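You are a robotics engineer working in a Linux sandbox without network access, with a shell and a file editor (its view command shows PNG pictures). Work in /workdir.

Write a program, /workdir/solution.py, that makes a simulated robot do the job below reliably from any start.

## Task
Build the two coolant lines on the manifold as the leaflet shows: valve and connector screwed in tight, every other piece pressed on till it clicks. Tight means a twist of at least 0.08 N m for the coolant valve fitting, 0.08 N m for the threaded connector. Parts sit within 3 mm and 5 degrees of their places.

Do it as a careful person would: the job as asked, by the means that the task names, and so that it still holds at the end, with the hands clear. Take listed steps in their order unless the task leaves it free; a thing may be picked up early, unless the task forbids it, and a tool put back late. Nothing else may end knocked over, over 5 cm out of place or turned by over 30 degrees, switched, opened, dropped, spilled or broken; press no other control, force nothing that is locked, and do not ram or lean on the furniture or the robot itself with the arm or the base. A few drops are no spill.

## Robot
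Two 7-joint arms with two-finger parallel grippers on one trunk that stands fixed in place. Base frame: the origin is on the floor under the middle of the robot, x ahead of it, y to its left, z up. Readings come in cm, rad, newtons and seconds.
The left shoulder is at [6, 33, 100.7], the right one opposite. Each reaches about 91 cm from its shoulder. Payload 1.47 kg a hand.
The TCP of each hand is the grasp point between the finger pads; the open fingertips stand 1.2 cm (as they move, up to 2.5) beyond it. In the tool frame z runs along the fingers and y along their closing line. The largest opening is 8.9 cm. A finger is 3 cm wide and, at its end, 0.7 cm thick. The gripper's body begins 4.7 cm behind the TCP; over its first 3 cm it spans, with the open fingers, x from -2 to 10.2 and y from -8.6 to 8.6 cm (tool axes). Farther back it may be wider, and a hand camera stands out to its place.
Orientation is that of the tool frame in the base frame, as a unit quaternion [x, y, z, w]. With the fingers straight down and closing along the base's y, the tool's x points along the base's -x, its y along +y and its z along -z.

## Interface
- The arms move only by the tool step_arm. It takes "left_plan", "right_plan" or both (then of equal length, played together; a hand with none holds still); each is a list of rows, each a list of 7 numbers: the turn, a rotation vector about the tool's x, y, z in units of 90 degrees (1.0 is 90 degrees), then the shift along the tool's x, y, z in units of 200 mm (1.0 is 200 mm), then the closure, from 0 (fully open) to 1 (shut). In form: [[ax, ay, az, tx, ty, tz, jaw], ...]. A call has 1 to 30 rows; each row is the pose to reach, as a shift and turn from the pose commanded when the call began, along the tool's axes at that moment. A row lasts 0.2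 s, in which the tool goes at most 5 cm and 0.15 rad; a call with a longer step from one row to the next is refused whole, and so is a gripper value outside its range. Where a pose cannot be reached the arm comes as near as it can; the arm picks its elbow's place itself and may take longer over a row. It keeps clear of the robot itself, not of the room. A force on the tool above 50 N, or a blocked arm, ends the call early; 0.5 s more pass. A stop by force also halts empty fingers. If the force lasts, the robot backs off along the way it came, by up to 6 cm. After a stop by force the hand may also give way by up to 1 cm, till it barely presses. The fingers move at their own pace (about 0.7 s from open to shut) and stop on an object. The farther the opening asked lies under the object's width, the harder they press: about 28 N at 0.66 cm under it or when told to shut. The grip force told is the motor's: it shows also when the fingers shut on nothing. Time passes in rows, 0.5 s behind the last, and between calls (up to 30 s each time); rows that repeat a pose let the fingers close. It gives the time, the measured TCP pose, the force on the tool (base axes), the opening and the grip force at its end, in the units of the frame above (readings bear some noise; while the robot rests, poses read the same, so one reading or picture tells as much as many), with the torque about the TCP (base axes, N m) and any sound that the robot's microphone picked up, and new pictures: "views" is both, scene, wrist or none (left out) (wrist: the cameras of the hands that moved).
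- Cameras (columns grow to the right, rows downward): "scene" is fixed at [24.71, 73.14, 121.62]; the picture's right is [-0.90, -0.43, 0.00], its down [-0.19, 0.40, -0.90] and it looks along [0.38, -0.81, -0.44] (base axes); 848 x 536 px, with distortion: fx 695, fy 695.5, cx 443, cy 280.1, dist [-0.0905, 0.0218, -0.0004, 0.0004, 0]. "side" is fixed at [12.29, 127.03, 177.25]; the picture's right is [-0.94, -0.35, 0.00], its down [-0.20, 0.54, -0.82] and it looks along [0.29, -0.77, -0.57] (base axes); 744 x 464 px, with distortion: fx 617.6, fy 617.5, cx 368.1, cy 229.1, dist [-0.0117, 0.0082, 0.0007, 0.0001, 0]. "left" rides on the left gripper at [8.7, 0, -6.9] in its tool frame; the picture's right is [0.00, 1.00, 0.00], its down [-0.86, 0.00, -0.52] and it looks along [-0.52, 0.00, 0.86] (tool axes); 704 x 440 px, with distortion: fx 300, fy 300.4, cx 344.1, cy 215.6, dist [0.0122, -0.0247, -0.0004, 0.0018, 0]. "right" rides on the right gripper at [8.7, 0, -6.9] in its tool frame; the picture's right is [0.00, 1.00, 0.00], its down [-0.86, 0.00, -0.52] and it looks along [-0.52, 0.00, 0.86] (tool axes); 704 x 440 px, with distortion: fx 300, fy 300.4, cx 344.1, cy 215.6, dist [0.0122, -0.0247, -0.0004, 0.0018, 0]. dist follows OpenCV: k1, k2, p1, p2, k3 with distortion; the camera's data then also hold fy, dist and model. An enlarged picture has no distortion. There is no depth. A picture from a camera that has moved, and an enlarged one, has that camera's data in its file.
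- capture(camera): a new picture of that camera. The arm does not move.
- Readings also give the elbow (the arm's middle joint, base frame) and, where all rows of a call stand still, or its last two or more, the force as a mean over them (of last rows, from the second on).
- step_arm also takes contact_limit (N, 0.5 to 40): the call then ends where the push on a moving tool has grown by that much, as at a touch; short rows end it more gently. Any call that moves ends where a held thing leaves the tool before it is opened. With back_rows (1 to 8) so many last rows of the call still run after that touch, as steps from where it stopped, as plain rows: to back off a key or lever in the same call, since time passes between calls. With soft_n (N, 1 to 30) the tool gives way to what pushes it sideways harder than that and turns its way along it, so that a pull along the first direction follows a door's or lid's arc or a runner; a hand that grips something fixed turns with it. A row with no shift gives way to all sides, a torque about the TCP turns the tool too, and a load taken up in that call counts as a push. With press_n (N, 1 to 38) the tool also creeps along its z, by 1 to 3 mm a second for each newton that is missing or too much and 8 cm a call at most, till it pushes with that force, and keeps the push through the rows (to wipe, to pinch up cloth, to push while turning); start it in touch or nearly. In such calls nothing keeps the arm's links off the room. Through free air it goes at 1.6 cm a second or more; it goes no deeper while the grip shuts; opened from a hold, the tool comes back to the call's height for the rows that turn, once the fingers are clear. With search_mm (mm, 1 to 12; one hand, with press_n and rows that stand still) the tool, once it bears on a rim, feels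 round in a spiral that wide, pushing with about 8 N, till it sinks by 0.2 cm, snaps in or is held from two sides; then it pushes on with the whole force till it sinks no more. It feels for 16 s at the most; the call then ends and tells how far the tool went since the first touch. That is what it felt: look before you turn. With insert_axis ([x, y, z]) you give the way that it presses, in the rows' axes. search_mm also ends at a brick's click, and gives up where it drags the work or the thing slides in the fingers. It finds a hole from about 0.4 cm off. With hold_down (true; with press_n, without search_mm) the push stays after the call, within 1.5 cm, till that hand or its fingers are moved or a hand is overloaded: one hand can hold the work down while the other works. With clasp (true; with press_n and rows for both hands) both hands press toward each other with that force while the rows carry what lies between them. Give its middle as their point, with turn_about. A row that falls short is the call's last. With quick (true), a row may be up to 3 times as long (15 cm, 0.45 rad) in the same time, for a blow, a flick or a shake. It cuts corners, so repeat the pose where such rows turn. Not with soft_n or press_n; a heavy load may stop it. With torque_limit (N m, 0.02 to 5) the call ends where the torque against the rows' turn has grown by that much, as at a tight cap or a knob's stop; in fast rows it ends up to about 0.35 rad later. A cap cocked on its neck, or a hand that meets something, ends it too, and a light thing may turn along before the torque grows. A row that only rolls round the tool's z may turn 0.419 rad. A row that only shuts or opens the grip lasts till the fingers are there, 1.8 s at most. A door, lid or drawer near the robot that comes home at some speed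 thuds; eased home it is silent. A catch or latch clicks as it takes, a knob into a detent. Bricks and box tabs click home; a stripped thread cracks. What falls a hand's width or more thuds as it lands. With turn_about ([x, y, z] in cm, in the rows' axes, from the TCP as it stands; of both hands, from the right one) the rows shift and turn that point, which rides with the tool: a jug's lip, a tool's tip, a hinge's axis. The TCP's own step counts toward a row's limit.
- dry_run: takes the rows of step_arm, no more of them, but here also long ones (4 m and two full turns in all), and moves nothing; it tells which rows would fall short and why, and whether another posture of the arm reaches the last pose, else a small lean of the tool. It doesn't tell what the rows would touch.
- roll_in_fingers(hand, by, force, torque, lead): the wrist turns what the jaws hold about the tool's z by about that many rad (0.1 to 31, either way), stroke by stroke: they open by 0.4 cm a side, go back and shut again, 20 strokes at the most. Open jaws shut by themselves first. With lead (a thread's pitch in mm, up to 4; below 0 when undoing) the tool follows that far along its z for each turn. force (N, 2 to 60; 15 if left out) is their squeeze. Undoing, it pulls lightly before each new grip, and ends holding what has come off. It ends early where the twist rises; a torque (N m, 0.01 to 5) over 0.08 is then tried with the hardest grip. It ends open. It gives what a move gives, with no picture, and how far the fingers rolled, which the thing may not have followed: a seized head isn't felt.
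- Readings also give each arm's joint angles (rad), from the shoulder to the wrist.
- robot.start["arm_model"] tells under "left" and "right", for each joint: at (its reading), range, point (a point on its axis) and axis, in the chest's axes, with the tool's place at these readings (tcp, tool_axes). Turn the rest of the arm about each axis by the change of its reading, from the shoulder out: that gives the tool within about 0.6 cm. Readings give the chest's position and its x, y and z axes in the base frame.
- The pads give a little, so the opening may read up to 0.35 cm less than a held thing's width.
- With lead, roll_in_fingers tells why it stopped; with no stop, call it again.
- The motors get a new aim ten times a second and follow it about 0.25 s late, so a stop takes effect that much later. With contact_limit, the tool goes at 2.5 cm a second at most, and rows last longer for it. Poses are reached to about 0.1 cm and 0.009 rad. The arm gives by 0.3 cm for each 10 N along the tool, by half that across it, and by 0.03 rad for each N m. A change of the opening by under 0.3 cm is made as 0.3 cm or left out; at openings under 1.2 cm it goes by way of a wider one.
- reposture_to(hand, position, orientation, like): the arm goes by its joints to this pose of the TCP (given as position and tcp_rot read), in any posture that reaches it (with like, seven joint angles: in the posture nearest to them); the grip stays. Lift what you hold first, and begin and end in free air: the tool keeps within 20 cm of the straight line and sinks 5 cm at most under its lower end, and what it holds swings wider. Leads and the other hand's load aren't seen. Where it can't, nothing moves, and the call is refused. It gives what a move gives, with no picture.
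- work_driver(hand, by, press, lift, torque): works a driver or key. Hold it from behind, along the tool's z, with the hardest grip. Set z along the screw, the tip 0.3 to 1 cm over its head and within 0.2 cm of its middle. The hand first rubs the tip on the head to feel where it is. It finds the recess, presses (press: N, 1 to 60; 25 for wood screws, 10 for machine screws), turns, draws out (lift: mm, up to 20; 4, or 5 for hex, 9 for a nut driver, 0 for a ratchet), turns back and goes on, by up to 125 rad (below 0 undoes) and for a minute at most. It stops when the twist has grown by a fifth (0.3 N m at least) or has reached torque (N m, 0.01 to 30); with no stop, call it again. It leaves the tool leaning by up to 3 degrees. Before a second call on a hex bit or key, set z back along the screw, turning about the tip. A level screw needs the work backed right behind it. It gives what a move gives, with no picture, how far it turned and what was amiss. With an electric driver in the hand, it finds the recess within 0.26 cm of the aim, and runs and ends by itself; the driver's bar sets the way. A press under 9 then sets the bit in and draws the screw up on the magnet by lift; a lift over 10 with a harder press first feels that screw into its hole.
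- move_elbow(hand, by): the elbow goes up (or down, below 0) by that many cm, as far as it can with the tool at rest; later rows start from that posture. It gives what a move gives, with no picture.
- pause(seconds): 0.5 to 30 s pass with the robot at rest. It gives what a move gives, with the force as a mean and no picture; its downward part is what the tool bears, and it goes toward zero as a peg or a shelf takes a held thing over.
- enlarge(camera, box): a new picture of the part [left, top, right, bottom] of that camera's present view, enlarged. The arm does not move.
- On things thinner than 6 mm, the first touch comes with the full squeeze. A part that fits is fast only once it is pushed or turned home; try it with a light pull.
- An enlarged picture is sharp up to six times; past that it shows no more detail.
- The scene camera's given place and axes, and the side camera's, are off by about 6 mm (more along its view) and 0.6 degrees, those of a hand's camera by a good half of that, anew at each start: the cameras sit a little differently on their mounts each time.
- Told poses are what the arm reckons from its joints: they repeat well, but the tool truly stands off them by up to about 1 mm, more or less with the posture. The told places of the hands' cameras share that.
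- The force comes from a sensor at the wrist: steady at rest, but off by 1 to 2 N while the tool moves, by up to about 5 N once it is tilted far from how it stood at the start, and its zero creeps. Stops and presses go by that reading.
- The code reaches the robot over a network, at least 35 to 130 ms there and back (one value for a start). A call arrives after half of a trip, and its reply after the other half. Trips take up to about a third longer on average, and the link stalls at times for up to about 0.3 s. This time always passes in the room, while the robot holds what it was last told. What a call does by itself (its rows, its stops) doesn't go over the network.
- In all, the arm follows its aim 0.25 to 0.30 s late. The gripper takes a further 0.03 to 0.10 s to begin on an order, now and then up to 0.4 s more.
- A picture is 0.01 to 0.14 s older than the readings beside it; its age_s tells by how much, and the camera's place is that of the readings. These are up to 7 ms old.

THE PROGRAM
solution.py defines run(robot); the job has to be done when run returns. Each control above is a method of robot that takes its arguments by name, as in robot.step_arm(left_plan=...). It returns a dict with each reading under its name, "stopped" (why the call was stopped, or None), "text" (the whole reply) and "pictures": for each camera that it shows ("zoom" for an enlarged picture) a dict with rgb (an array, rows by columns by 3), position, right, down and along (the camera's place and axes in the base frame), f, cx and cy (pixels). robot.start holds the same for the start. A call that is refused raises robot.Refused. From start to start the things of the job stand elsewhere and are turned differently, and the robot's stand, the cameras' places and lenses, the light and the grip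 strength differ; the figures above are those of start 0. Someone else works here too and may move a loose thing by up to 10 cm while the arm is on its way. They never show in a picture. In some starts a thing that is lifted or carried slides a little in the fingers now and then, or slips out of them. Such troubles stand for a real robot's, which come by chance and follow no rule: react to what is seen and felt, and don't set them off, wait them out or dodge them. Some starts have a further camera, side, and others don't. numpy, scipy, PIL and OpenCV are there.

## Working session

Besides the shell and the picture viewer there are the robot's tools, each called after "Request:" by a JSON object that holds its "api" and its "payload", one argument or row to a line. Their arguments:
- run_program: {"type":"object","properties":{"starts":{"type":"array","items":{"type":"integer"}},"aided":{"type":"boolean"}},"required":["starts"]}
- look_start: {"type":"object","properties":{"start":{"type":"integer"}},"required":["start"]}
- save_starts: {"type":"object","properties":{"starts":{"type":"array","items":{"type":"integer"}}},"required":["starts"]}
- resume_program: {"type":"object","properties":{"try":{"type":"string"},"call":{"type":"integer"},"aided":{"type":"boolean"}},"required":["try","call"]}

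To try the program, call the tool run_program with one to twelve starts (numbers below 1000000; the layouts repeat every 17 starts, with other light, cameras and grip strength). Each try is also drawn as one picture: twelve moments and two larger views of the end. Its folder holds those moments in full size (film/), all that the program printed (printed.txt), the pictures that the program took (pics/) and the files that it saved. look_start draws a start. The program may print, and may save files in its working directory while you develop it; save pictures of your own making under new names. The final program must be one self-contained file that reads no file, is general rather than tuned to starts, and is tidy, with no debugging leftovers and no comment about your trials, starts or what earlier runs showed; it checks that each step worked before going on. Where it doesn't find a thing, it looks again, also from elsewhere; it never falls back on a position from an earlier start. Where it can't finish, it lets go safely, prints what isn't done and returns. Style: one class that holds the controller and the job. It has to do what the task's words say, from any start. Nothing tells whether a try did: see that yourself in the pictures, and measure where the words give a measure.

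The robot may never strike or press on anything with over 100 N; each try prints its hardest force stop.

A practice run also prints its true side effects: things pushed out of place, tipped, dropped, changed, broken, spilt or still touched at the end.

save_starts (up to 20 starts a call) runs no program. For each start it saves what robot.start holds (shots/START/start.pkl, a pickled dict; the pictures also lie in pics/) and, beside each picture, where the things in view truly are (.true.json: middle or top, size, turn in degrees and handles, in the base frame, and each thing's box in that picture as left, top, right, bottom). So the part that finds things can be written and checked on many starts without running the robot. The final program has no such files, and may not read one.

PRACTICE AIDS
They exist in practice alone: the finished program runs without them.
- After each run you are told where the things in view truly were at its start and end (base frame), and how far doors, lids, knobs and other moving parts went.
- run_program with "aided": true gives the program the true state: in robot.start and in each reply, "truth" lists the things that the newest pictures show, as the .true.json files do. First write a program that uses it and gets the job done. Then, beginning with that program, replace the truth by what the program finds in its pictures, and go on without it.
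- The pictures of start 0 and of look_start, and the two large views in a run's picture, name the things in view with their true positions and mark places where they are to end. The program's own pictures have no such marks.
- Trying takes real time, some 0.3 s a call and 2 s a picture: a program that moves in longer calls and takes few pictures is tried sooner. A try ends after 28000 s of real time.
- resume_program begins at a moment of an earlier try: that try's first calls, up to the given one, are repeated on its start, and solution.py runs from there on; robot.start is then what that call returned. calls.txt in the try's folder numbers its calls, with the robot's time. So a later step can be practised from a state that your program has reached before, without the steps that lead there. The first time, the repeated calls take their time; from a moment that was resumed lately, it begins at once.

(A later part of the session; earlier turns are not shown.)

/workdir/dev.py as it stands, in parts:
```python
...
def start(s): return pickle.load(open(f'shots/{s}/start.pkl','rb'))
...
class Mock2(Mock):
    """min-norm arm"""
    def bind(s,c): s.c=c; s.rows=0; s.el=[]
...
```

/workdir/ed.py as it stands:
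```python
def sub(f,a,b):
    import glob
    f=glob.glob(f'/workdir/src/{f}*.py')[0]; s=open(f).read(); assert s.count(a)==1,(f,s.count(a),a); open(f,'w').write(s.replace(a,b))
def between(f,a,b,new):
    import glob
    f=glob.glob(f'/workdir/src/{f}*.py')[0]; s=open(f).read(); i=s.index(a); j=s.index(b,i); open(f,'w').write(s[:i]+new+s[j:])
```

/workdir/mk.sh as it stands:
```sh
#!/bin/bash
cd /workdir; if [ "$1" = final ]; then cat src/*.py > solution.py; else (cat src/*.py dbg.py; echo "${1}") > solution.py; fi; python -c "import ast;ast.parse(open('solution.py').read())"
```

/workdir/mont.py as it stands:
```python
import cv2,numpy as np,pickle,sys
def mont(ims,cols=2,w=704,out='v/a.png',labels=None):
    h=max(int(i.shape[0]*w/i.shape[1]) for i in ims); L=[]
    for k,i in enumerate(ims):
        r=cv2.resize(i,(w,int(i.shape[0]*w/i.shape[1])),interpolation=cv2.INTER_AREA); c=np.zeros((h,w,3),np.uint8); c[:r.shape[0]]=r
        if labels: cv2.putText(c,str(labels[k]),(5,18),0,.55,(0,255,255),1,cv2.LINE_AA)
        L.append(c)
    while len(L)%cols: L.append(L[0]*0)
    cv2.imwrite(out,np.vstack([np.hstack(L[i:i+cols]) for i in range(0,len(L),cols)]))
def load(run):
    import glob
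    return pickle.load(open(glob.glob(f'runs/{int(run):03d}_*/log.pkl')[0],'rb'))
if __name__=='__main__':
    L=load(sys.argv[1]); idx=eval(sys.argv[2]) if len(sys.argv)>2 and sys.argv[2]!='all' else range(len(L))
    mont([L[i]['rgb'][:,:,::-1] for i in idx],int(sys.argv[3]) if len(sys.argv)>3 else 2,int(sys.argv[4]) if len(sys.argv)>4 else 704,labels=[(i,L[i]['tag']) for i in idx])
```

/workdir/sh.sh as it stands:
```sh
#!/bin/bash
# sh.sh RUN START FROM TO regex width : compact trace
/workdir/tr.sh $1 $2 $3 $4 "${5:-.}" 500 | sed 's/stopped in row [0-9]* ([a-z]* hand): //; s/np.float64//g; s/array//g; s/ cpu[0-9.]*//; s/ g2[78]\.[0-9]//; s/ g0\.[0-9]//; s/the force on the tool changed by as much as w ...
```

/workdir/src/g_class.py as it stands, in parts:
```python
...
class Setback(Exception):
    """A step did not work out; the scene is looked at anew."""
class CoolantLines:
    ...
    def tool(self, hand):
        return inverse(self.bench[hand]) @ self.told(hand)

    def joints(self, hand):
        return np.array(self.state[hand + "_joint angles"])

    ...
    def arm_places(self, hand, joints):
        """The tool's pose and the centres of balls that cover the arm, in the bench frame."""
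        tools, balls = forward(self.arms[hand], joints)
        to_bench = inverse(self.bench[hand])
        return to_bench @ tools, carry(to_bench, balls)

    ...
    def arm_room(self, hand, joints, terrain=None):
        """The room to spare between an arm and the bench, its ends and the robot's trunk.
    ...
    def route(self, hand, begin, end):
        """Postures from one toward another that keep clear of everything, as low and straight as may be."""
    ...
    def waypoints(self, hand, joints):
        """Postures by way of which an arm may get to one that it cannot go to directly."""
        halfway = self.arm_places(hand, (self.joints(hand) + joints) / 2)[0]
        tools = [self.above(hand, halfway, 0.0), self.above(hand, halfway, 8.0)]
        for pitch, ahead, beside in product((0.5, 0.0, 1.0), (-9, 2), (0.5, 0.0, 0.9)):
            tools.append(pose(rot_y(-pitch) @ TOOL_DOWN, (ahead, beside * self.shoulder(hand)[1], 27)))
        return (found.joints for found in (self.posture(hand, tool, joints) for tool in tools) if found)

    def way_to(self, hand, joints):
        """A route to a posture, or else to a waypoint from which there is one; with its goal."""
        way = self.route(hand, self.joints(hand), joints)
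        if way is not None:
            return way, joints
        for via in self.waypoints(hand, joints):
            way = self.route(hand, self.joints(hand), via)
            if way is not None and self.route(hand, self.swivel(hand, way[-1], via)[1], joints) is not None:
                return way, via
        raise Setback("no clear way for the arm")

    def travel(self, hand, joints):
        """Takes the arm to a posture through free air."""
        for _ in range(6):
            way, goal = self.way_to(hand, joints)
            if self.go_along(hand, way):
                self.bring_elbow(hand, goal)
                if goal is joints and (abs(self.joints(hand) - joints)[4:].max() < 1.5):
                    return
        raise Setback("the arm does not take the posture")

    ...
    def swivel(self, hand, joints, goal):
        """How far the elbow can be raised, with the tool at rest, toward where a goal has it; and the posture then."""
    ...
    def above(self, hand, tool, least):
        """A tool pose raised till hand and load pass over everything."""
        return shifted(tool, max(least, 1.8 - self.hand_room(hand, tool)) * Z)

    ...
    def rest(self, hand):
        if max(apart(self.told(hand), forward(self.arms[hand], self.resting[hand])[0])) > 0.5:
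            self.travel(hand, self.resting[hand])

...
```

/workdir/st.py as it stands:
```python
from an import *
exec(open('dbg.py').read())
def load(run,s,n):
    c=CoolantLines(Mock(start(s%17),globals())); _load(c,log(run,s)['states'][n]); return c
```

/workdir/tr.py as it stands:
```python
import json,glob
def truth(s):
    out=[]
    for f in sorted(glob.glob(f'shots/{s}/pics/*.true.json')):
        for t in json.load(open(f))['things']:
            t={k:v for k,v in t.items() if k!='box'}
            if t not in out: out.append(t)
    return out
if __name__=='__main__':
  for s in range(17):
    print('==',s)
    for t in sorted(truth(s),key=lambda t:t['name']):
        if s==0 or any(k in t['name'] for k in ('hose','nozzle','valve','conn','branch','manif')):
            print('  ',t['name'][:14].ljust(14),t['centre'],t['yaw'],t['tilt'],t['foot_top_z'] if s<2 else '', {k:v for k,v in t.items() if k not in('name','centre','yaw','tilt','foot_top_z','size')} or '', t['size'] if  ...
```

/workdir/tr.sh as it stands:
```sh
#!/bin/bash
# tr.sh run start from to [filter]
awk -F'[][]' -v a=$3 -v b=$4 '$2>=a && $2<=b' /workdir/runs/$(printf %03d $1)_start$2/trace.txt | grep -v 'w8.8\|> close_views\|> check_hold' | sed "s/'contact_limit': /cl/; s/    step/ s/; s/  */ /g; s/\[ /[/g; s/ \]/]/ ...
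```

```bash
cd /workdir && ./sh.sh 43 8 36 75 . 170 | head -32; grep -h '< survey' runs/043*/trace.txt | sed "s/[(),']//g; s/ cpu.*//"
```

```text
[38] go l n22 p[-4.93 0.91 18.11] q[0.64 0.43 0.06 1.75 -0.38 0.72 -1.37] dq0.03
[39] < calibrate_hand left [('left', ([62.02, -4.85, 72.04]))]
[39] > calibrate_hand right
[42] go l n37 p[-19.94 45.83 32.72] q[0.1 -0.39 -0.27 2.18 -0.1 1.34 1.37] dq0.01
[46] go r n20 p[-5.35 4.5 17.32] q[-1.89 -0.55 2.45 1.72 -0.01 0.89 1.32] dq0.02
[47] elbow 0.8 moved0.08 q[-2.1 -0.48 2.71 1.72 -0.18 0.9 1.44] dq2.74
[51] go r n37 STRAYED p[-7.61 6.35 15.63] q[-1.87 -0.54 2.62 1.8 -0.57 0.89 -1.28] dq0.34
[53] go r n25 p[-7.58 6.34 15.75] q[-1.85 -0.54 2.6 1.8 -0.56 0.89 -1.29] dq0.06
[54] elbow 0.3 moved0.02 q[-1.96 -0.52 2.72 1.79 -0.64 0.92 -1.24] dq2.87
[60] go r n52 p[-2.48 -2.05 11.37] q[-1.98 -0.52 2.41 2.09 1.79 0.42 1.38] dq0.14
[64] go r n49 p[-2.41 -2.08 11.42] q[-1.57 -0.94 1.86 2.13 1.96 0.86 1.56] dq0.05
[65] elbow 6.8 moved0.04 q[-1.88 -0.57 2.29 2.09 1.81 0.48 1.41] dq1.65
[67] go r n14 p[-2.5 -2.05 11.34] q[-1.91 -0.55 2.33 2.09 1.81 0.46 1.4] dq0.03
[69] go r n13 p[-2.46 -2.1 11.35] q[-1.94 -0.54 2.36 2.09 1.8 0.44 1.39] dq0.03
[71] go r n13 p[-2.53 -2.05 11.34] q[-1.96 -0.53 2.39 2.09 1.79 0.42 1.39] dq0.03
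[73] go r n13 p[-2.45 -2.09 11.31] q[-2.01 -0.51 2.44 2.09 1.79 0.4 1.37] dq0.03
[73] !! Setback: the arm does not take the posture.
[74] > calibrate_hand right
[115] < survey  [bra 0.91 fla 0.94 val 0.86 rou 0.94 rou 0.92 con 0.84 lon 0.83 sho 0.85]
[104] < survey  [bra 0.9 fla 0.93 val 0.86 rou 0.93 rou 0.89 con 0.81 lon 0.87 sho 0.86]
[101] < survey  [bra 0.92 fla 0.92 val 0.84 rou 0.93 rou 0.91 con 0.85 lon 0.88 sho 0.86]
[109] < survey  [bra 0.93 fla 0.94 val 0.85 rou 0.95 rou 0.92 con 0.84 lon 0.77 sho 0.83]
[76] < survey  [bra 0.88 fla 0.93 val 0.83 rou 0.94 rou 0.91 con 0.72 lon 0.78 sho 0.85]
[70] < survey  [fla 0.91 bra 0.83 rou 0.92 rou 0.92 val 0.84 con 0.85 lon 0.84 sho 0.83]
[74] < survey  [fla 0.9 rou 0.9 rou 0.88 val 0.63 con 0.7 bra 0.61 lon 0.68 sho 0.69]
```

```bash
cd /workdir && python - <<'E'
from dev import *
np.set_printoptions(precision=2)
import os
print(sorted(map(int,os.listdir('shots'))))
print(np.array(start(0)['arm_model']['right']['range']).T)
for s in sorted(map(int,os.listdir('shots'))):
    st=start(s); print(s,np.array(st['left_joint angles']),np.array(st['right_joint angles']),np.round(st['right_position']))
E
./sh.sh 43 8 0 6 . 170
```

```text
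[0, 1, 2, 3, 4, 5, 6, 7, 8, 9, 10, 11, 12, 13, 14, 15, 16]
[[-3.05 -2.02 -3.05 -0.05 -3.05 -1.66 -3.05]
 [ 3.05  2.06  3.05  3.16  3.05  3.11  3.05]]
0 [ 1.3  -0.36 -0.93  2.06 -0.3   1.31 -2.66] [ 0.45 -0.06  0.07  2.1   0.01  1.1  -2.62] [ 45. -10.  97.]
1 [ 0.62 -0.48 -0.28  2.17 -0.13  1.44 -2.76] [ 0.73 -0.13 -0.23  2.12 -0.03  1.15 -2.63] [ 45. -13.  99.]
2 [ 1.41 -0.34 -1.1   2.16 -0.33  1.16 -2.68] [ 1.06 -0.42 -0.39  2.1  -0.16  1.44 -2.42] [ 37. -13. 108.]
3 [ 0.55 -0.11 -0.05  2.11 -0.01  1.14 -2.64] [ 1.35 -0.63 -0.77  2.12 -0.42  1.51 -2.43] [ 40. -22. 107.]
4 [ 0.73  0.35  0.1   1.45 -0.04  1.35 -2.3 ] [-0.95 -0.43  0.28  2.25  0.12  1.31  2.41] [ 35. -54. 103.]
5 [ 0.7  -0.18 -0.22  2.06 -0.04  1.26 -2.64] [ 1.45 -0.39 -0.91  2.19 -0.33  1.22 -2.45] [ 43. -16.  99.]
6 [ 0.71  0.31  0.1   1.49 -0.03  1.35 -2.33] [-0.96 -0.46  0.28  2.15  0.13  1.43  2.42] [ 35. -53. 107.]
7 [ 0.72  0.29  0.07  1.47 -0.02  1.38 -2.34] [-1.24 -0.55  0.72  2.15  0.36  1.44  2.49] [ 41. -44. 106.]
8 [ 1.36 -0.43 -1.09  2.13 -0.4   1.24 -2.7 ] [-1.02  0.63  1.54  1.87 -0.65  1.32 -2.43] [ 55. -21.  97.]
9 [ 0.61  0.24  0.14  1.68 -0.04  1.23 -2.37] [-1.03 -0.42  0.39  2.12  0.16  1.41  2.44] [ 37. -52. 107.]
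10 [ 0.66 -0.13 -0.14  1.93 -0.02  1.34 -2.62] [ 0.6  -0.36 -0.23  2.23 -0.08  1.26 -2.73] [ 41. -21. 102.]
11 [ 0.94 -0.32 -0.48  2.11 -0.15  1.32 -2.62] [ 1.47 -0.44 -0.87  2.05 -0.34  1.4  -2.43] [ 43. -17. 105.]
12 [ 0.29 -0.03  0.07  2.06  0.    1.11 -2.78] [ 1.59 -0.84 -1.    2.17 -0.68  1.52 -2.33] [ 43. -26. 102.]
13 [ 0.54 -0.08 -0.16  2.08 -0.01  1.13 -2.76] [ 1.41 -0.53 -0.86  2.2  -0.41  1.32 -2.42] [ 42. -19. 102.]
14 [ 1.24 -0.57 -1.04  2.11 -0.49  1.37 -2.76] [ 0.5  -0.1   0.01  1.96  0.    1.28 -2.62] [ 45. -11. 103.]
15 [ 0.51 -0.41 -0.33  2.22 -0.14  1.32 -2.9 ] [ 0.64 -0.12 -0.13  1.96 -0.02  1.31 -2.62] [ 45. -12. 104.]
16 [ 1.06 -0.39 -0.39  2.08 -0.14  1.42 -2.42] [ 0.27 -0.04  0.05  2.07  0.    1.11 -2.82] [ 50. -19.  97.]
[0] > calibrate_hand left
[4] go r n45 p[-20.96 -31.21 33.03] q[-2.48 0.51 2.53 2.19 -0.29 1.38 1.66] dq0.14
```

```bash
cd /workdir && python - <<'E'
from ed import *
sub('g','''        tools = [self.above(hand, halfway, 0.0), self.above(hand, halfway, 8.0)]
''','''        tools = [self.above(hand, tool, least) for tool, least in ((self.tool(hand), 0), (halfway, 0), (halfway, 8))]
''')
between('g','    def way_to(','    def travel(','''    def way_to(self, hand, joints):
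        """A route to a posture, or else to a waypoint from which there is one; with its goal."""
        def arrives(way):
            return way is not None and abs(way[-1] - joints)[:4].max() < 1.2

        way = self.route(hand, self.joints(hand), joints)
        if arrives(way):
            return way, joints
        for via in self.waypoints(hand, joints):
            way = self.route(hand, self.joints(hand), via)
            begin = None if way is None else self.swivel(hand, way[-1], via)[1]
            if way is not None and abs(begin - self.joints(hand)).max() > 0.1 and arrives(self.route(hand, begin, joints)):
                return way, via
        raise Setback("no clear way for the arm")

''')
E
cat > t22.py <<'E'
from st import *
np.set_printoptions(precision=2,suppress=True,linewidth=200)
for s,k in((8,0),):
    c=load(43,s,k); h='right'; c.robot=Mock2(start(s),globals()); c.robot.bind(c); t=time.time()
    c.rest(h); print(c.joints(h),c.resting[h],c.robot.rows,c.robot.el,round(time.time()-t))
E
python t22.py;  ./mk.sh 'STOP=0;TRIES=2'
```

```text
[-0.23 -0.4   0.1   2.2   0.04  1.34  1.35] [-0.24 -0.4   0.1   2.2   0.04  1.34  1.35] 44 [4.9, 0.7] 1
```

Request:
{"api": "run_program", "payload": {
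  "starts": [8,10,11,12,13,14,15,16]
}}

```text
start 8: the program ran to its end; ended at 220 s after 125 calls; force stops 0; side effects: none; picture: runs/044_start8/film.png
truly, at the start (base frame, cm): coolant valve fitting middle [64.3, 4.4, 72.9], turned 70.0 degrees; threaded connector middle [74.4, -13.5, 73.0], turned 2.0 degrees; short hose piece middle [53.1, 18.1, 74.0], turned -60.0 degrees; two-way branch middle [74.0, 19.4, 72.9], turned 176.0 degrees; round nozzle middle [60.4, 21.6, 73.8], turned -81.0 degrees; round nozzle middle [80.1, -20.9, 72.8], turned -29.0 degrees; long hose piece middle [70.0, -11.9, 73.0], turned 13.0 degrees; flat nozzle middle [72.5, -6.4, 72.8], turned -81.0 degrees; knurled chuck nut middle [58.2, 31.7, 74.3], turned -90.0 degrees; hose board middle [71.5, -25.0, 73.0], turned -83.0 degrees; depth stop middle [64.8, 31.7, 74.5], turned -90.0 degrees; hose board middle [60.1, 19.1, 73.0], turned -91.0 degrees; chuck parts board middle [64.0, 31.7, 73.2], turned -90.0 degrees; spares box middle [62.0, -42.8, 74.2], turned 4.0 degrees; long steel blank middle [70.6, 31.7, 77.2], turned -90.0 degrees; spares box middle [75.0, -43.3, 74.2], turned -2.0 degrees
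truly, at the end (base frame, cm): coolant valve fitting middle [64.3, 4.4, 72.9], turned 70.0 degrees; threaded connector middle [74.4, -13.5, 73.0], turned 2.0 degrees; short hose piece middle [53.1, 18.1, 74.0], turned -60.0 degrees; two-way branch middle [74.0, 19.4, 72.9], turned 176.0 degrees; round nozzle middle [60.4, 21.6, 73.8], turned -81.0 degrees; round nozzle middle [80.1, -20.9, 72.8], turned -29.0 degrees; long hose piece middle [70.0, -11.9, 73.0], turned 13.0 degrees; flat nozzle middle [72.5, -6.4, 72.8], turned -81.0 degrees; hose board middle [60.1, 19.1, 73.0], turned -91.0 degrees; knurled chuck nut middle [58.2, 31.7, 74.3], turned -90.0 degrees; depth stop middle [64.8, 31.7, 74.5], turned -90.0 degrees; chuck parts board middle [64.0, 31.7, 73.2], turned -90.0 degrees; long steel blank middle [70.6, 31.7, 77.2], turned -90.0 degrees; spares box middle [62.0, -42.8, 74.2], turned 4.0 degrees; spares box middle [63.0, -51.8, 74.2], turned -3.0 degrees; coolant line leaflet middle [87.7, -4.8, 86.7], turned -90.0 degrees
calls 125 clock 220 cpu 27

start 10: the program ran to its end; ended at 196 s after 109 calls; force stops 0; side effects: none; picture: runs/044_start10/film.png
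truly, at the start (base frame, cm): coolant valve fitting middle [69.5, -1.0, 73.9], turned 99.0 degrees; threaded connector middle [73.9, -15.6, 73.0], turned -20.0 degrees; short hose piece middle [70.2, -5.8, 73.0], turned -179.0 degrees; two-way branch middle [82.6, 21.5, 73.1], turned -77.0 degrees; round nozzle middle [57.8, 9.5, 72.8], turned -179.0 degrees; round nozzle middle [78.3, -18.9, 72.8], turned -81.0 degrees; long hose piece middle [67.4, -26.8, 73.0], turned -121.0 degrees; flat nozzle middle [79.5, -12.5, 72.8], turned -120.0 degrees; hose board middle [65.0, -16.5, 73.0], turned -87.0 degrees; spares box middle [67.0, -32.8, 74.2], turned 4.0 degrees; spares box middle [68.0, -41.8, 74.2], turned -3.0 degrees
truly, at the end (base frame, cm): coolant valve fitting middle [69.5, -1.0, 73.9], turned 99.0 degrees; threaded connector middle [73.9, -15.6, 73.0], turned -20.0 degrees; short hose piece middle [70.2, -5.8, 73.0], turned -179.0 degrees; two-way branch middle [82.6, 21.5, 73.1], turned -77.0 degrees; round nozzle middle [57.8, 9.5, 72.8], turned -179.0 degrees; round nozzle middle [78.3, -18.9, 72.8], turned -81.0 degrees; long hose piece middle [67.4, -26.8, 73.0], turned -121.0 degrees; flat nozzle middle [79.5, -12.5, 72.8], turned -120.0 degrees; hose board middle [65.0, -16.5, 73.0], turned -87.0 degrees; spares box middle [67.0, -32.8, 74.2], turned 4.0 degrees; spares box middle [68.0, -41.8, 74.2], turned -3.0 degrees; spares box middle [80.0, -33.3, 74.2], turned -2.0 degrees; spares box middle [80.5, -42.0, 74.2], turned 3.0 degrees; knurled chuck nut middle [63.2, 41.7, 74.3], turned -90.0 degrees; spares box middle [92.5, -37.8, 74.2], turned -88.0 degrees; coolant line leaflet middle [92.7, 3.8, 86.7], turned -90.0 degrees
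[32] Setback: the arm did not get through: stopped in row 7 (right hand): the arm was blocked; the commanded pose is now the measured one.
calls 109 clock 196 cpu 32

start 11: the program ran to its end; ended at 202 s after 115 calls; force stops 0; side effects: none; picture: runs/044_start11/film.png
truly, at the start (base frame, cm): coolant valve fitting middle [63.0, 24.9, 73.5], turned 92.0 degrees; threaded connector middle [75.6, -2.8, 73.0], turned -38.0 degrees; short hose piece middle [55.7, -4.1, 73.0], turned 123.0 degrees; two-way branch middle [71.6, -2.4, 72.9], turned -66.0 degrees; round nozzle middle [71.6, 2.2, 72.8], turned -59.0 degrees; round nozzle middle [76.8, -28.5, 72.8], turned -26.0 degrees; long hose piece middle [56.5, -24.0, 74.0], turned -118.0 degrees; flat nozzle middle [67.5, -21.3, 73.8], turned -52.0 degrees; hose board middle [62.2, -22.3, 73.0], turned -92.0 degrees; knurled chuck nut middle [58.2, 36.7, 74.3], turned -90.0 degrees; hose board middle [69.5, 19.4, 73.0], turned -70.0 degrees; depth stop middle [64.8, 36.7, 74.5], turned -90.0 degrees; spares box middle [62.0, -37.8, 74.2], turned 4.0 degrees; chuck parts board middle [64.0, 36.7, 73.2], turned -90.0 degrees; long steel blank middle [70.6, 36.7, 77.2], turned -90.0 degrees
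truly, at the end (base frame, cm): coolant valve fitting middle [63.0, 24.9, 73.5], turned 92.0 degrees; threaded connector middle [75.6, -2.8, 73.0], turned -38.0 degrees; short hose piece middle [55.7, -4.1, 73.0], turned 123.0 degrees; two-way branch middle [71.6, -2.4, 72.9], turned -66.0 degrees; round nozzle middle [71.6, 2.2, 72.8], turned -59.0 degrees; round nozzle middle [76.8, -28.5, 72.8], turned -26.0 degrees; long hose piece middle [56.5, -24.0, 74.0], turned -118.0 degrees; flat nozzle middle [67.5, -21.3, 73.8], turned -52.0 degrees; hose board middle [62.2, -22.3, 73.0], turned -92.0 degrees; spares box middle [62.0, -37.8, 74.2], turned 4.0 degrees; spares box middle [63.0, -46.8, 74.2], turned -3.0 degrees; spares box middle [75.0, -38.3, 74.2], turned -2.0 degrees; spares box middle [75.5, -47.0, 74.2], turned 3.0 degrees; knurled chuck nut middle [58.2, 36.7, 74.3], turned -90.0 degrees; depth stop middle [64.8, 36.7, 74.5], turned -90.0 degrees; chuck parts board middle [64.0, 36.7, 73.2], turned -90.0 degrees
calls 115 clock 202 cpu 29

start 12: the program ran to its end; ended at 188 s after 110 calls; force stops 0; side effects: none; picture: runs/044_start12/film.png
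truly, at the start (base frame, cm): coolant valve fitting middle [68.2, -10.2, 72.9], turned -158.0 degrees; threaded connector middle [63.5, -19.4, 73.0], turned -73.0 degrees; short hose piece middle [53.4, 19.9, 73.4], turned 150.0 degrees; two-way branch middle [53.4, -13.2, 72.9], turned -1.0 degrees; round nozzle middle [62.9, 4.0, 72.8], turned -132.0 degrees; round nozzle middle [64.4, -24.0, 72.8], turned -31.0 degrees; long hose piece middle [72.6, -30.3, 73.0], turned 147.0 degrees; flat nozzle middle [77.1, -37.2, 72.8], turned -146.0 degrees; knurled chuck nut middle [58.2, 26.7, 74.3], turned -90.0 degrees; hose board middle [62.5, 13.1, 73.0], turned -87.0 degrees; depth stop middle [64.8, 26.7, 74.5], turned -90.0 degrees; chuck parts board middle [64.0, 26.7, 73.2], turned -90.0 degrees; long steel blank middle [70.6, 26.7, 77.2], turned -90.0 degrees; hose board middle [61.3, -32.0, 73.0], turned -86.0 degrees; spares box middle [62.0, -47.8, 74.2], turned 4.0 degrees
truly, at the end (base frame, cm): coolant valve fitting middle [68.2, -10.2, 72.9], turned -158.0 degrees; threaded connector middle [63.5, -19.4, 73.0], turned -73.0 degrees; short hose piece middle [53.4, 19.9, 73.4], turned 150.0 degrees; two-way branch middle [53.4, -13.2, 72.9], turned -1.0 degrees; round nozzle middle [62.9, 4.0, 72.8], turned -132.0 degrees; round nozzle middle [64.4, -24.0, 72.8], turned -31.0 degrees; long hose piece middle [72.6, -30.3, 73.0], turned 147.0 degrees; flat nozzle middle [77.1, -37.2, 72.8], turned -146.0 degrees; hose board middle [62.5, 13.1, 73.0], turned -87.0 degrees; knurled chuck nut middle [58.2, 26.7, 74.3], turned -90.0 degrees; depth stop middle [64.8, 26.7, 74.5], turned -90.0 degrees; chuck parts board middle [64.0, 26.7, 73.2], turned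 -90.0 degrees; long steel blank middle [70.6, 26.7, 77.2], turned -90.0 degrees; spares box middle [62.0, -47.8, 74.2], turned 4.0 degrees; hose board middle [61.3, -32.0, 73.0], turned -86.0 degrees; spares box middle [63.0, -56.8, 74.2], turned -3.0 degrees
calls 110 clock 187 cpu 28

start 13: the program ran to its end; ended at 195 s after 109 calls; force stops 0; side effects: none; picture: runs/044_start13/film.png
truly, at the start (base frame, cm): coolant valve fitting middle [74.1, 16.3, 73.3], turned -68.0 degrees; threaded connector middle [73.9, -24.9, 73.0], turned 0.0 degrees; short hose piece middle [65.1, 10.6, 73.4], turned -155.0 degrees; two-way branch middle [61.7, 19.0, 73.9], turned 108.0 degrees; round nozzle middle [59.8, 4.2, 72.8], turned 155.0 degrees; round nozzle middle [63.5, -17.0, 72.8], turned -121.0 degrees; long hose piece middle [53.4, -37.3, 73.0], turned 87.0 degrees; flat nozzle middle [71.0, -18.8, 72.8], turned 137.0 degrees; knurled chuck nut middle [58.2, 31.7, 74.3], turned -90.0 degrees; hose board middle [65.2, 19.0, 73.0], turned -93.0 degrees; depth stop middle [64.8, 31.7, 74.5], turned -90.0 degrees; chuck parts board middle [64.0, 31.7, 73.2], turned -90.0 degrees; long steel blank middle [70.6, 31.7, 77.2], turned -90.0 degrees; hose board middle [63.0, -28.5, 73.0], turned -95.0 degrees; spares box middle [62.0, -42.8, 74.2], turned 4.0 degrees
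truly, at the end (base frame, cm): coolant valve fitting middle [74.1, 16.3, 73.3], turned -68.0 degrees; threaded connector middle [73.9, -24.9, 73.0], turned 0.0 degrees; short hose piece middle [65.1, 10.6, 73.4], turned -155.0 degrees; two-way branch middle [61.7, 19.0, 73.9], turned 108.0 degrees; round nozzle middle [59.8, 4.2, 72.8], turned 155.0 degrees; round nozzle middle [63.5, -17.0, 72.8], turned -121.0 degrees; long hose piece middle [53.4, -37.3, 73.0], turned 87.0 degrees; flat nozzle middle [71.0, -18.8, 72.8], turned 137.0 degrees; knurled chuck nut middle [58.2, 31.7, 74.3], turned -90.0 degrees; hose board middle [65.2, 19.0, 73.0], turned -93.0 degrees; depth stop middle [64.8, 31.7, 74.5], turned -90.0 degrees; chuck parts board middle [64.0, 31.7, 73.2], turned -90.0 degrees; long steel blank middle [70.6, 31.7, 77.2], turned -90.0 degrees; spares box middle [62.0, -42.8, 74.2], turned 4.0 degrees; hose board middle [63.0, -28.5, 73.0], turned -95.0 degrees; spares box middle [63.0, -51.8, 74.2], turned -3.0 degrees
calls 109 clock 195 cpu 27

start 14: the program ran to its end; ended at 199 s after 113 calls; force stops 0; side effects: none; picture: runs/044_start14/film.png
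truly, at the start (base frame, cm): coolant valve fitting middle [62.6, 16.4, 72.9], turned 22.0 degrees; threaded connector middle [61.4, -0.9, 73.0], turned 161.0 degrees; short hose piece middle [57.2, 35.5, 73.0], turned 75.0 degrees; two-way branch middle [76.9, -3.9, 72.9], turned -122.0 degrees; round nozzle middle [79.1, 33.1, 72.8], turned 59.0 degrees; round nozzle middle [65.4, -3.1, 72.8], turned 66.0 degrees; long hose piece middle [76.3, -22.8, 73.0], turned 86.0 degrees; flat nozzle middle [78.8, -16.3, 72.8], turned 11.0 degrees; knurled chuck nut middle [63.2, 41.7, 74.3], turned -90.0 degrees; depth stop middle [69.8, 41.7, 74.5], turned -90.0 degrees; hose board middle [67.7, 28.3, 73.0], turned -94.0 degrees; chuck parts board middle [69.0, 41.7, 73.2], turned -90.0 degrees; hose board middle [67.0, -17.3, 73.0], turned -90.0 degrees; long steel blank middle [75.6, 41.7, 77.2], turned -90.0 degrees; spares box middle [67.0, -32.8, 74.2], turned 4.0 degrees
truly, at the end (base frame, cm): coolant valve fitting middle [62.6, 16.4, 72.9], turned 22.0 degrees; threaded connector middle [61.4, -0.9, 73.0], turned 161.0 degrees; short hose piece middle [57.2, 35.5, 73.0], turned 75.0 degrees; two-way branch middle [76.9, -3.9, 72.9], turned -122.0 degrees; round nozzle middle [79.1, 33.1, 72.8], turned 59.0 degrees; round nozzle middle [65.4, -3.1, 72.8], turned 66.0 degrees; long hose piece middle [76.3, -22.8, 73.0], turned 86.0 degrees; flat nozzle middle [78.8, -16.3, 72.8], turned 11.0 degrees; hose board middle [67.0, -17.3, 73.0], turned -90.0 degrees; spares box middle [67.0, -32.8, 74.2], turned 4.0 degrees; spares box middle [68.0, -41.8, 74.2], turned -3.0 degrees; spares box middle [80.0, -33.3, 74.2], turned -2.0 degrees; spares box middle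 [80.5, -42.0, 74.2], turned 3.0 degrees; knurled chuck nut middle [63.2, 41.7, 74.3], turned -90.0 degrees; spares box middle [92.5, -37.8, 74.2], turned -88.0 degrees; depth stop middle [69.8, 41.7, 74.5], turned -90.0 degrees
calls 113 clock 199 cpu 32

start 15: the program ran to its end; ended at 179 s after 107 calls; force stops 0; side effects: none; picture: runs/044_start15/film.png
truly, at the start (base frame, cm): coolant valve fitting middle [73.4, 8.6, 72.9], turned 13.0 degrees; threaded connector middle [57.6, 6.1, 73.0], turned -122.0 degrees; short hose piece middle [60.2, 15.2, 73.0], turned 141.0 degrees; two-way branch middle [71.5, -3.6, 72.9], turned 104.0 degrees; round nozzle middle [76.7, 12.8, 72.8], turned -167.0 degrees; round nozzle middle [75.0, -26.6, 72.8], turned 41.0 degrees; long hose piece middle [64.6, -4.8, 73.0], turned -135.0 degrees; flat nozzle middle [61.3, 6.0, 72.8], turned 95.0 degrees; knurled chuck nut middle [63.2, 41.7, 74.3], turned -90.0 degrees; hose board middle [67.0, -17.3, 73.0], turned -90.0 degrees; hose board middle [67.0, 27.7, 73.0], turned -90.0 degrees; depth stop middle [69.8, 41.7, 74.5], turned -90.0 degrees; spares box middle [67.0, -32.8, 74.2], turned 4.0 degrees; chuck parts board middle [69.0, 41.7, 73.2], turned -90.0 degrees; long steel blank middle [75.6, 41.7, 77.2], turned -90.0 degrees
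truly, at the end (base frame, cm): coolant valve fitting middle [73.4, 8.6, 72.9], turned 13.0 degrees; threaded connector middle [57.6, 6.1, 73.0], turned -122.0 degrees; short hose piece middle [60.2, 15.2, 73.0], turned 141.0 degrees; two-way branch middle [71.5, -3.6, 72.9], turned 104.0 degrees; round nozzle middle [76.7, 12.8, 72.8], turned -167.0 degrees; round nozzle middle [75.0, -26.6, 72.8], turned 41.0 degrees; long hose piece middle [64.6, -4.8, 73.0], turned -135.0 degrees; flat nozzle middle [61.3, 6.0, 72.8], turned 95.0 degrees; hose board middle [67.0, -17.3, 73.0], turned -90.0 degrees; spares box middle [67.0, -32.8, 74.2], turned 4.0 degrees; spares box middle [68.0, -41.8, 74.2], turned -3.0 degrees; spares box middle [80.0, -33.3, 74.2], turned -2.0 degrees; spares box middle [80.5, -42.0, 74.2], turned 3.0 degrees; knurled chuck nut middle [63.2, 41.7, 74.3], turned -90.0 degrees; coolant line leaflet middle [89.0, 2.6, 86.7], turned -88.0 degrees; spares box middle [92.5, -37.8, 74.2], turned -88.0 degrees
calls 107 clock 179 cpu 33

start 16: the program ran to its end; ended at 210 s after 113 calls; force stops 0; side effects: none; picture: runs/044_start16/film.png
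truly, at the start (base frame, cm): coolant valve fitting middle [54.7, 0.0, 72.9], turned 88.0 degrees; threaded connector middle [75.6, 9.2, 73.0], turned 55.0 degrees; short hose piece middle [72.9, -10.4, 73.0], turned 20.0 degrees; two-way branch middle [63.0, 15.9, 74.0], turned 140.0 degrees; round nozzle middle [77.1, 13.9, 72.8], turned -65.0 degrees; round nozzle middle [71.9, -3.9, 72.8], turned 152.0 degrees; long hose piece middle [56.7, -10.1, 73.0], turned 168.0 degrees; flat nozzle middle [58.9, -30.3, 72.9], turned 86.0 degrees; hose board middle [63.9, -23.1, 73.0], turned -115.0 degrees; spares box middle [62.0, -37.8, 74.2], turned 4.0 degrees; spares box middle [63.0, -46.8, 74.2], turned -3.0 degrees; spares box middle [75.0, -38.3, 74.2], turned -2.0 degrees; coolant line leaflet middle [86.9, -6.8, 86.7], turned -87.0 degrees; hose board middle [60.0, 17.4, 73.0], turned -86.0 degrees; spares box middle [75.5, -47.0, 74.2], turned 3.0 degrees
truly, at the end (base frame, cm): coolant valve fitting middle [54.7, 0.0, 72.9], turned 88.0 degrees; threaded connector middle [75.6, 9.2, 73.0], turned 55.0 degrees; short hose piece middle [72.9, -10.4, 73.0], turned 20.0 degrees; two-way branch middle [63.0, 15.9, 74.0], turned 140.0 degrees; round nozzle middle [77.1, 13.9, 72.8], turned -65.0 degrees; round nozzle middle [71.9, -3.9, 72.8], turned 152.0 degrees; long hose piece middle [56.7, -10.1, 73.0], turned 168.0 degrees; flat nozzle middle [58.9, -30.3, 72.9], turned 86.0 degrees; spares box middle [62.0, -37.8, 74.2], turned 4.0 degrees; spares box middle [63.0, -46.8, 74.2], turned -3.0 degrees; hose board middle [63.9, -23.1, 73.0], turned -115.0 degrees; spares box middle [75.0, -38.3, 74.2], turned -2.0 degrees; spares box middle [75.5,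 -47.0, 74.2], turned 3.0 degrees; knurled chuck nut middle [58.2, 36.7, 74.3], turned -90.0 degrees; depth stop middle [64.8, 36.7, 74.5], turned -90.0 degrees; chuck parts board middle [64.0, 36.7, 73.2], turned -90.0 degrees
calls 113 clock 210 cpu 36
```

```bash
cd /workdir && ./sh.sh 44 10 24 42 . 230; grep -h '< survey' runs/044*/trace.txt | sed "s/[(),']//g; s/ cpu.*//"; python - <<'E'
from st import *
np.set_printoptions(precision=2,suppress=True,linewidth=200)
L=log(44,10); print(sorted(L['states']))
for k in sorted(L['states'])[1:4]:
    c=load(44,10,k); print(k,c.lane,c.ends,c.bench['right'][:3,3],c.joints('right'),c.joints('left'),c.resting); print(c.arm_places('right',c.joints('right'))[1].T)
E
```

```text
[24] elbow 0.5 moved0.03 q[0.88 0.78 -0.34 1.54 0.39 0.53 1.39] dq0.25
[26] go r n8 p[-9.2 7.72 14.09] q[1.23 1.12 -0.65 0.98 -0.13 1.17 1.66] dq0.01
[27] elbow 0.4 moved0.10 q[1.19 1.1 -0.56 0.97 -0.22 1.18 1.69] dq0.13
[28] < calibrate_hand right [('right', ([66.98, 5.12, 71.95]))]
[28] > calibrate_hand left
[30] go r n13 p[-8.82 -19.03 27.13] q[0.78 -0.01 -0.39 2.16 -0.37 0.55 0.66] dq0.08
[32] !! Setback: the arm did not get through: the arm was blocked; the commanded pose is now the measured one.
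[33] > calibrate_hand left
[34] go r n1 p[-24.86 -33.29 31.27] q[0.44 -0.41 -0.26 2.24 -0.11 1.3 1.73] dq0.01
[38] go l n20 p[-5.41 -4.61 17.38] q[0.42 0.66 0.27 1.44 -0.59 1.04 1.61] dq0.02
[42] go l n29 p[-7.69 -6.45 15.79] q[0.38 0.73 0.53 1.52 -1.15 1.22 -1.1] dq0.01
[109] < survey  [bra 0.82 fla 0.88 val 0.74 rou 0.91 rou 0.87 con 0.86 lon 0.8 sho 0.8]
[115] < survey  [bra 0.87 val 0.78 fla 0.89 rou 0.92 rou 0.89 con 0.7 lon 0.88 sho 0.88]
[110] < survey  [bra 0.87 fla 0.88 val 0.85 rou 0.94 rou 0.88 con 0.85 lon 0.86 sho 0.86]
[109] < survey  [bra 0.92 fla 0.94 rou 0.92 rou 0.9 val 0.76 con 0.76 lon 0.87 sho 0.85]
[113] < survey  [bra 0.87 fla 0.91 val 0.86 rou 0.93 rou 0.93 con 0.81 lon 0.82 sho 0.85]
[107] < survey  [bra 0.94 rou 0.95 val 0.85 rou 0.91 fla 0.81 con 0.78 lon 0.79 sho 0.82]
[113] < survey  [bra 0.92 fla 0.9 val 0.83 rou 0.95 con 0.89 rou 0.89 lon 0.81 sho 0.85]
[125] < survey  [bra 0.86 val 0.85 rou 0.92 fla 0.82 rou 0.79 con 0.72 lon 0.77 sho 0.82]
[0, 28, 33, 65]
28 (np.float64(-44.586406246907316), np.float64(58.260000000000005)) [-54.  77.] [66.98  5.12 71.95] [ 1.19  1.1  -0.56  0.97 -0.22  1.18  1.69] [-0.23 -0.38  0.01  2.23  0.01  1.29  1.27] {'left': array([-0.32, -0.37,  0.09,  2.22,  0.03,  1.29,  1.25]), 'right': array([ 0.02, -0.39,  0.1 ,  2.24,  0.04,  1.29,  1.6 ])}
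[[-47.9  -43.7  -37.6  -31.5  -27.84 -24.18 -19.84 -16.83]
 [-13.22  -4.51   0.61   5.74   8.81  11.89  18.1   15.53]
 [ 38.09  41.78  38.64  35.5   33.62  31.74  31.12  26.38]]
33 (np.float64(-44.586406246907316), np.float64(58.260000000000005)) [-54.  77.] [66.98  5.12 71.95] [ 0.47 -0.36 -0.25  2.19 -0.1   1.31  1.71] [-0.23 -0.38  0.01  2.23  0.01  1.29  1.27] {'left': array([-0.32, -0.37,  0.09,  2.22,  0.03,  1.29,  1.25]), 'right': array([ 0.02, -0.39,  0.1 ,  2.24,  0.04,  1.29,  1.6 ])}
[[-65.33 -56.82 -48.84 -40.86 -36.07 -31.28 -23.95 -23.93]
 [-42.03 -40.44 -38.29 -36.13 -34.84 -33.54 -31.54 -31.6 ]
 [ 57.94  63.61  61.38  59.14  57.8   56.46  56.46  50.29]]
65 (np.float64(-44.5), np.float64(67.5)) [-54.  77.] [66.98  5.12 71.95] [ 0.44 -0.41 -0.25  2.24 -0.1   1.3   1.73] [ 0.45  0.76 -0.07  1.39  0.05  0.98 -0.34] {'left': array([-0.32, -0.38,  0.09,  2.18,  0.03,  1.34,  1.25]), 'right': array([ 0.02, -0.4 ,  0.1 ,  2.19,  0.04,  1.35,  1.6 ])}
[[-66.59 -57.98 -49.95 -41.93 -37.12 -32.3  -24.91 -24.92]
 [-42.47 -41.23 -39.3  -37.37 -36.22 -35.06 -33.29 -33.3 ]
 [ 57.66  63.27  60.98  58.7   57.32  55.95  55.94  49.77]]
```

```bash
cd /workdir && sed -n 30,35p runs/044_start10/calls.txt | cut -c1-260; cat > t22.py <<'E'
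from st import *
np.set_printoptions(precision=2,suppress=True,linewidth=200)
c=load(44,10,28); h='right'; c.robot=Mock2(start(10),globals()); c.robot.bind(c)
ga=c.go_along
def g(h,w):
    t,b=c.arm_places(h,w); print(len(w))
    for q,tt,bb in list(zip(w,t,b))[-18:]: print(q,tt[:3,3],bb[0],c.arm_room(h,q).round(1))
    return ga(h,w)
c.go_along=g
c.rest(h)
E
python t22.py | tail -19
```

```text
30 64.6 s step_arm
31 67.1 s step_arm
32 70.1 s step_arm
33 71.3 s step_arm
34 73.0 s step_arm
35 74.1 s step_arm
[ 0.87  0.09 -0.43  2.1  -0.2   0.54  0.69] [ -8.81 -14.94  24.68] [-54.42 -34.02  57.48] 10.6
[ 0.87  0.04 -0.45  2.14 -0.33  0.53  0.69] [ -8.9  -16.98  25.8 ] [-55.44 -35.38  57.86] 9.2
[ 0.86 -0.02 -0.46  2.17 -0.37  0.55  0.67] [ -9.   -19.16  27.  ] [-56.36 -36.68  58.12] 7.9
15
[ 0.86 -0.06 -0.47  2.18 -0.35  0.6   0.74] [-10.13 -20.16  27.3 ] [-57.16 -37.63  58.27] 7.0
[ 0.85 -0.1  -0.47  2.2  -0.33  0.65  0.81] [-11.26 -21.17  27.61] [-57.94 -38.56  58.37] 6.0
[ 0.84 -0.14 -0.47  2.21 -0.32  0.71  0.88] [-12.39 -22.17  27.91] [-58.71 -39.43  58.41] 5.2
[ 0.83 -0.17 -0.46  2.22 -0.3   0.76  0.96] [-13.53 -23.18  28.21] [-59.46 -40.25  58.42] 4.3
[ 0.82 -0.21 -0.46  2.23 -0.29  0.82  1.04] [-14.66 -24.18  28.52] [-60.19 -40.99  58.38] 3.6
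[ 0.8  -0.24 -0.45  2.23 -0.28  0.87  1.12] [-15.8  -25.18  28.82] [-60.89 -41.65  58.33] 2.9
[ 0.79 -0.27 -0.45  2.24 -0.26  0.93  1.19] [-16.92 -26.16  29.12] [-61.56 -42.23  58.25] 2.4
[ 0.77 -0.3  -0.44  2.24 -0.25  0.99  1.27] [-18.02 -27.14  29.41] [-62.19 -42.72  58.16] 1.9
[ 0.75 -0.32 -0.43  2.24 -0.24  1.04  1.35] [-19.11 -28.11  29.7 ] [-62.78 -43.12  58.06] 1.5
[ 0.73 -0.34 -0.43  2.23 -0.23  1.1   1.43] [-20.11 -29.    29.97] [-63.27 -43.4   57.98] 1.2
[ 0.71 -0.35 -0.42  2.22 -0.21  1.15  1.51] [-20.95 -29.74  30.2 ] [-63.59 -43.5   57.93] 1.1
[ 0.69 -0.35 -0.42  2.21 -0.19  1.19  1.59] [-21.65 -30.36  30.38] [-63.77 -43.5   57.92] 1.1
[ 0.67 -0.36 -0.41  2.21 -0.17  1.23  1.67] [-22.38 -31.01  30.57] [-64.02 -43.54  57.88] 1.0
[ 0.65 -0.37 -0.41  2.21 -0.16  1.27  1.75] [-23.31 -31.82  30.83] [-64.52 -43.75  57.79] 0.8
[ 0.62 -0.43 -0.4   2.24 -0.17  1.31  1.8 ] [-24.89 -33.22  31.25] [-66.03 -44.62  57.38] -0.0
```

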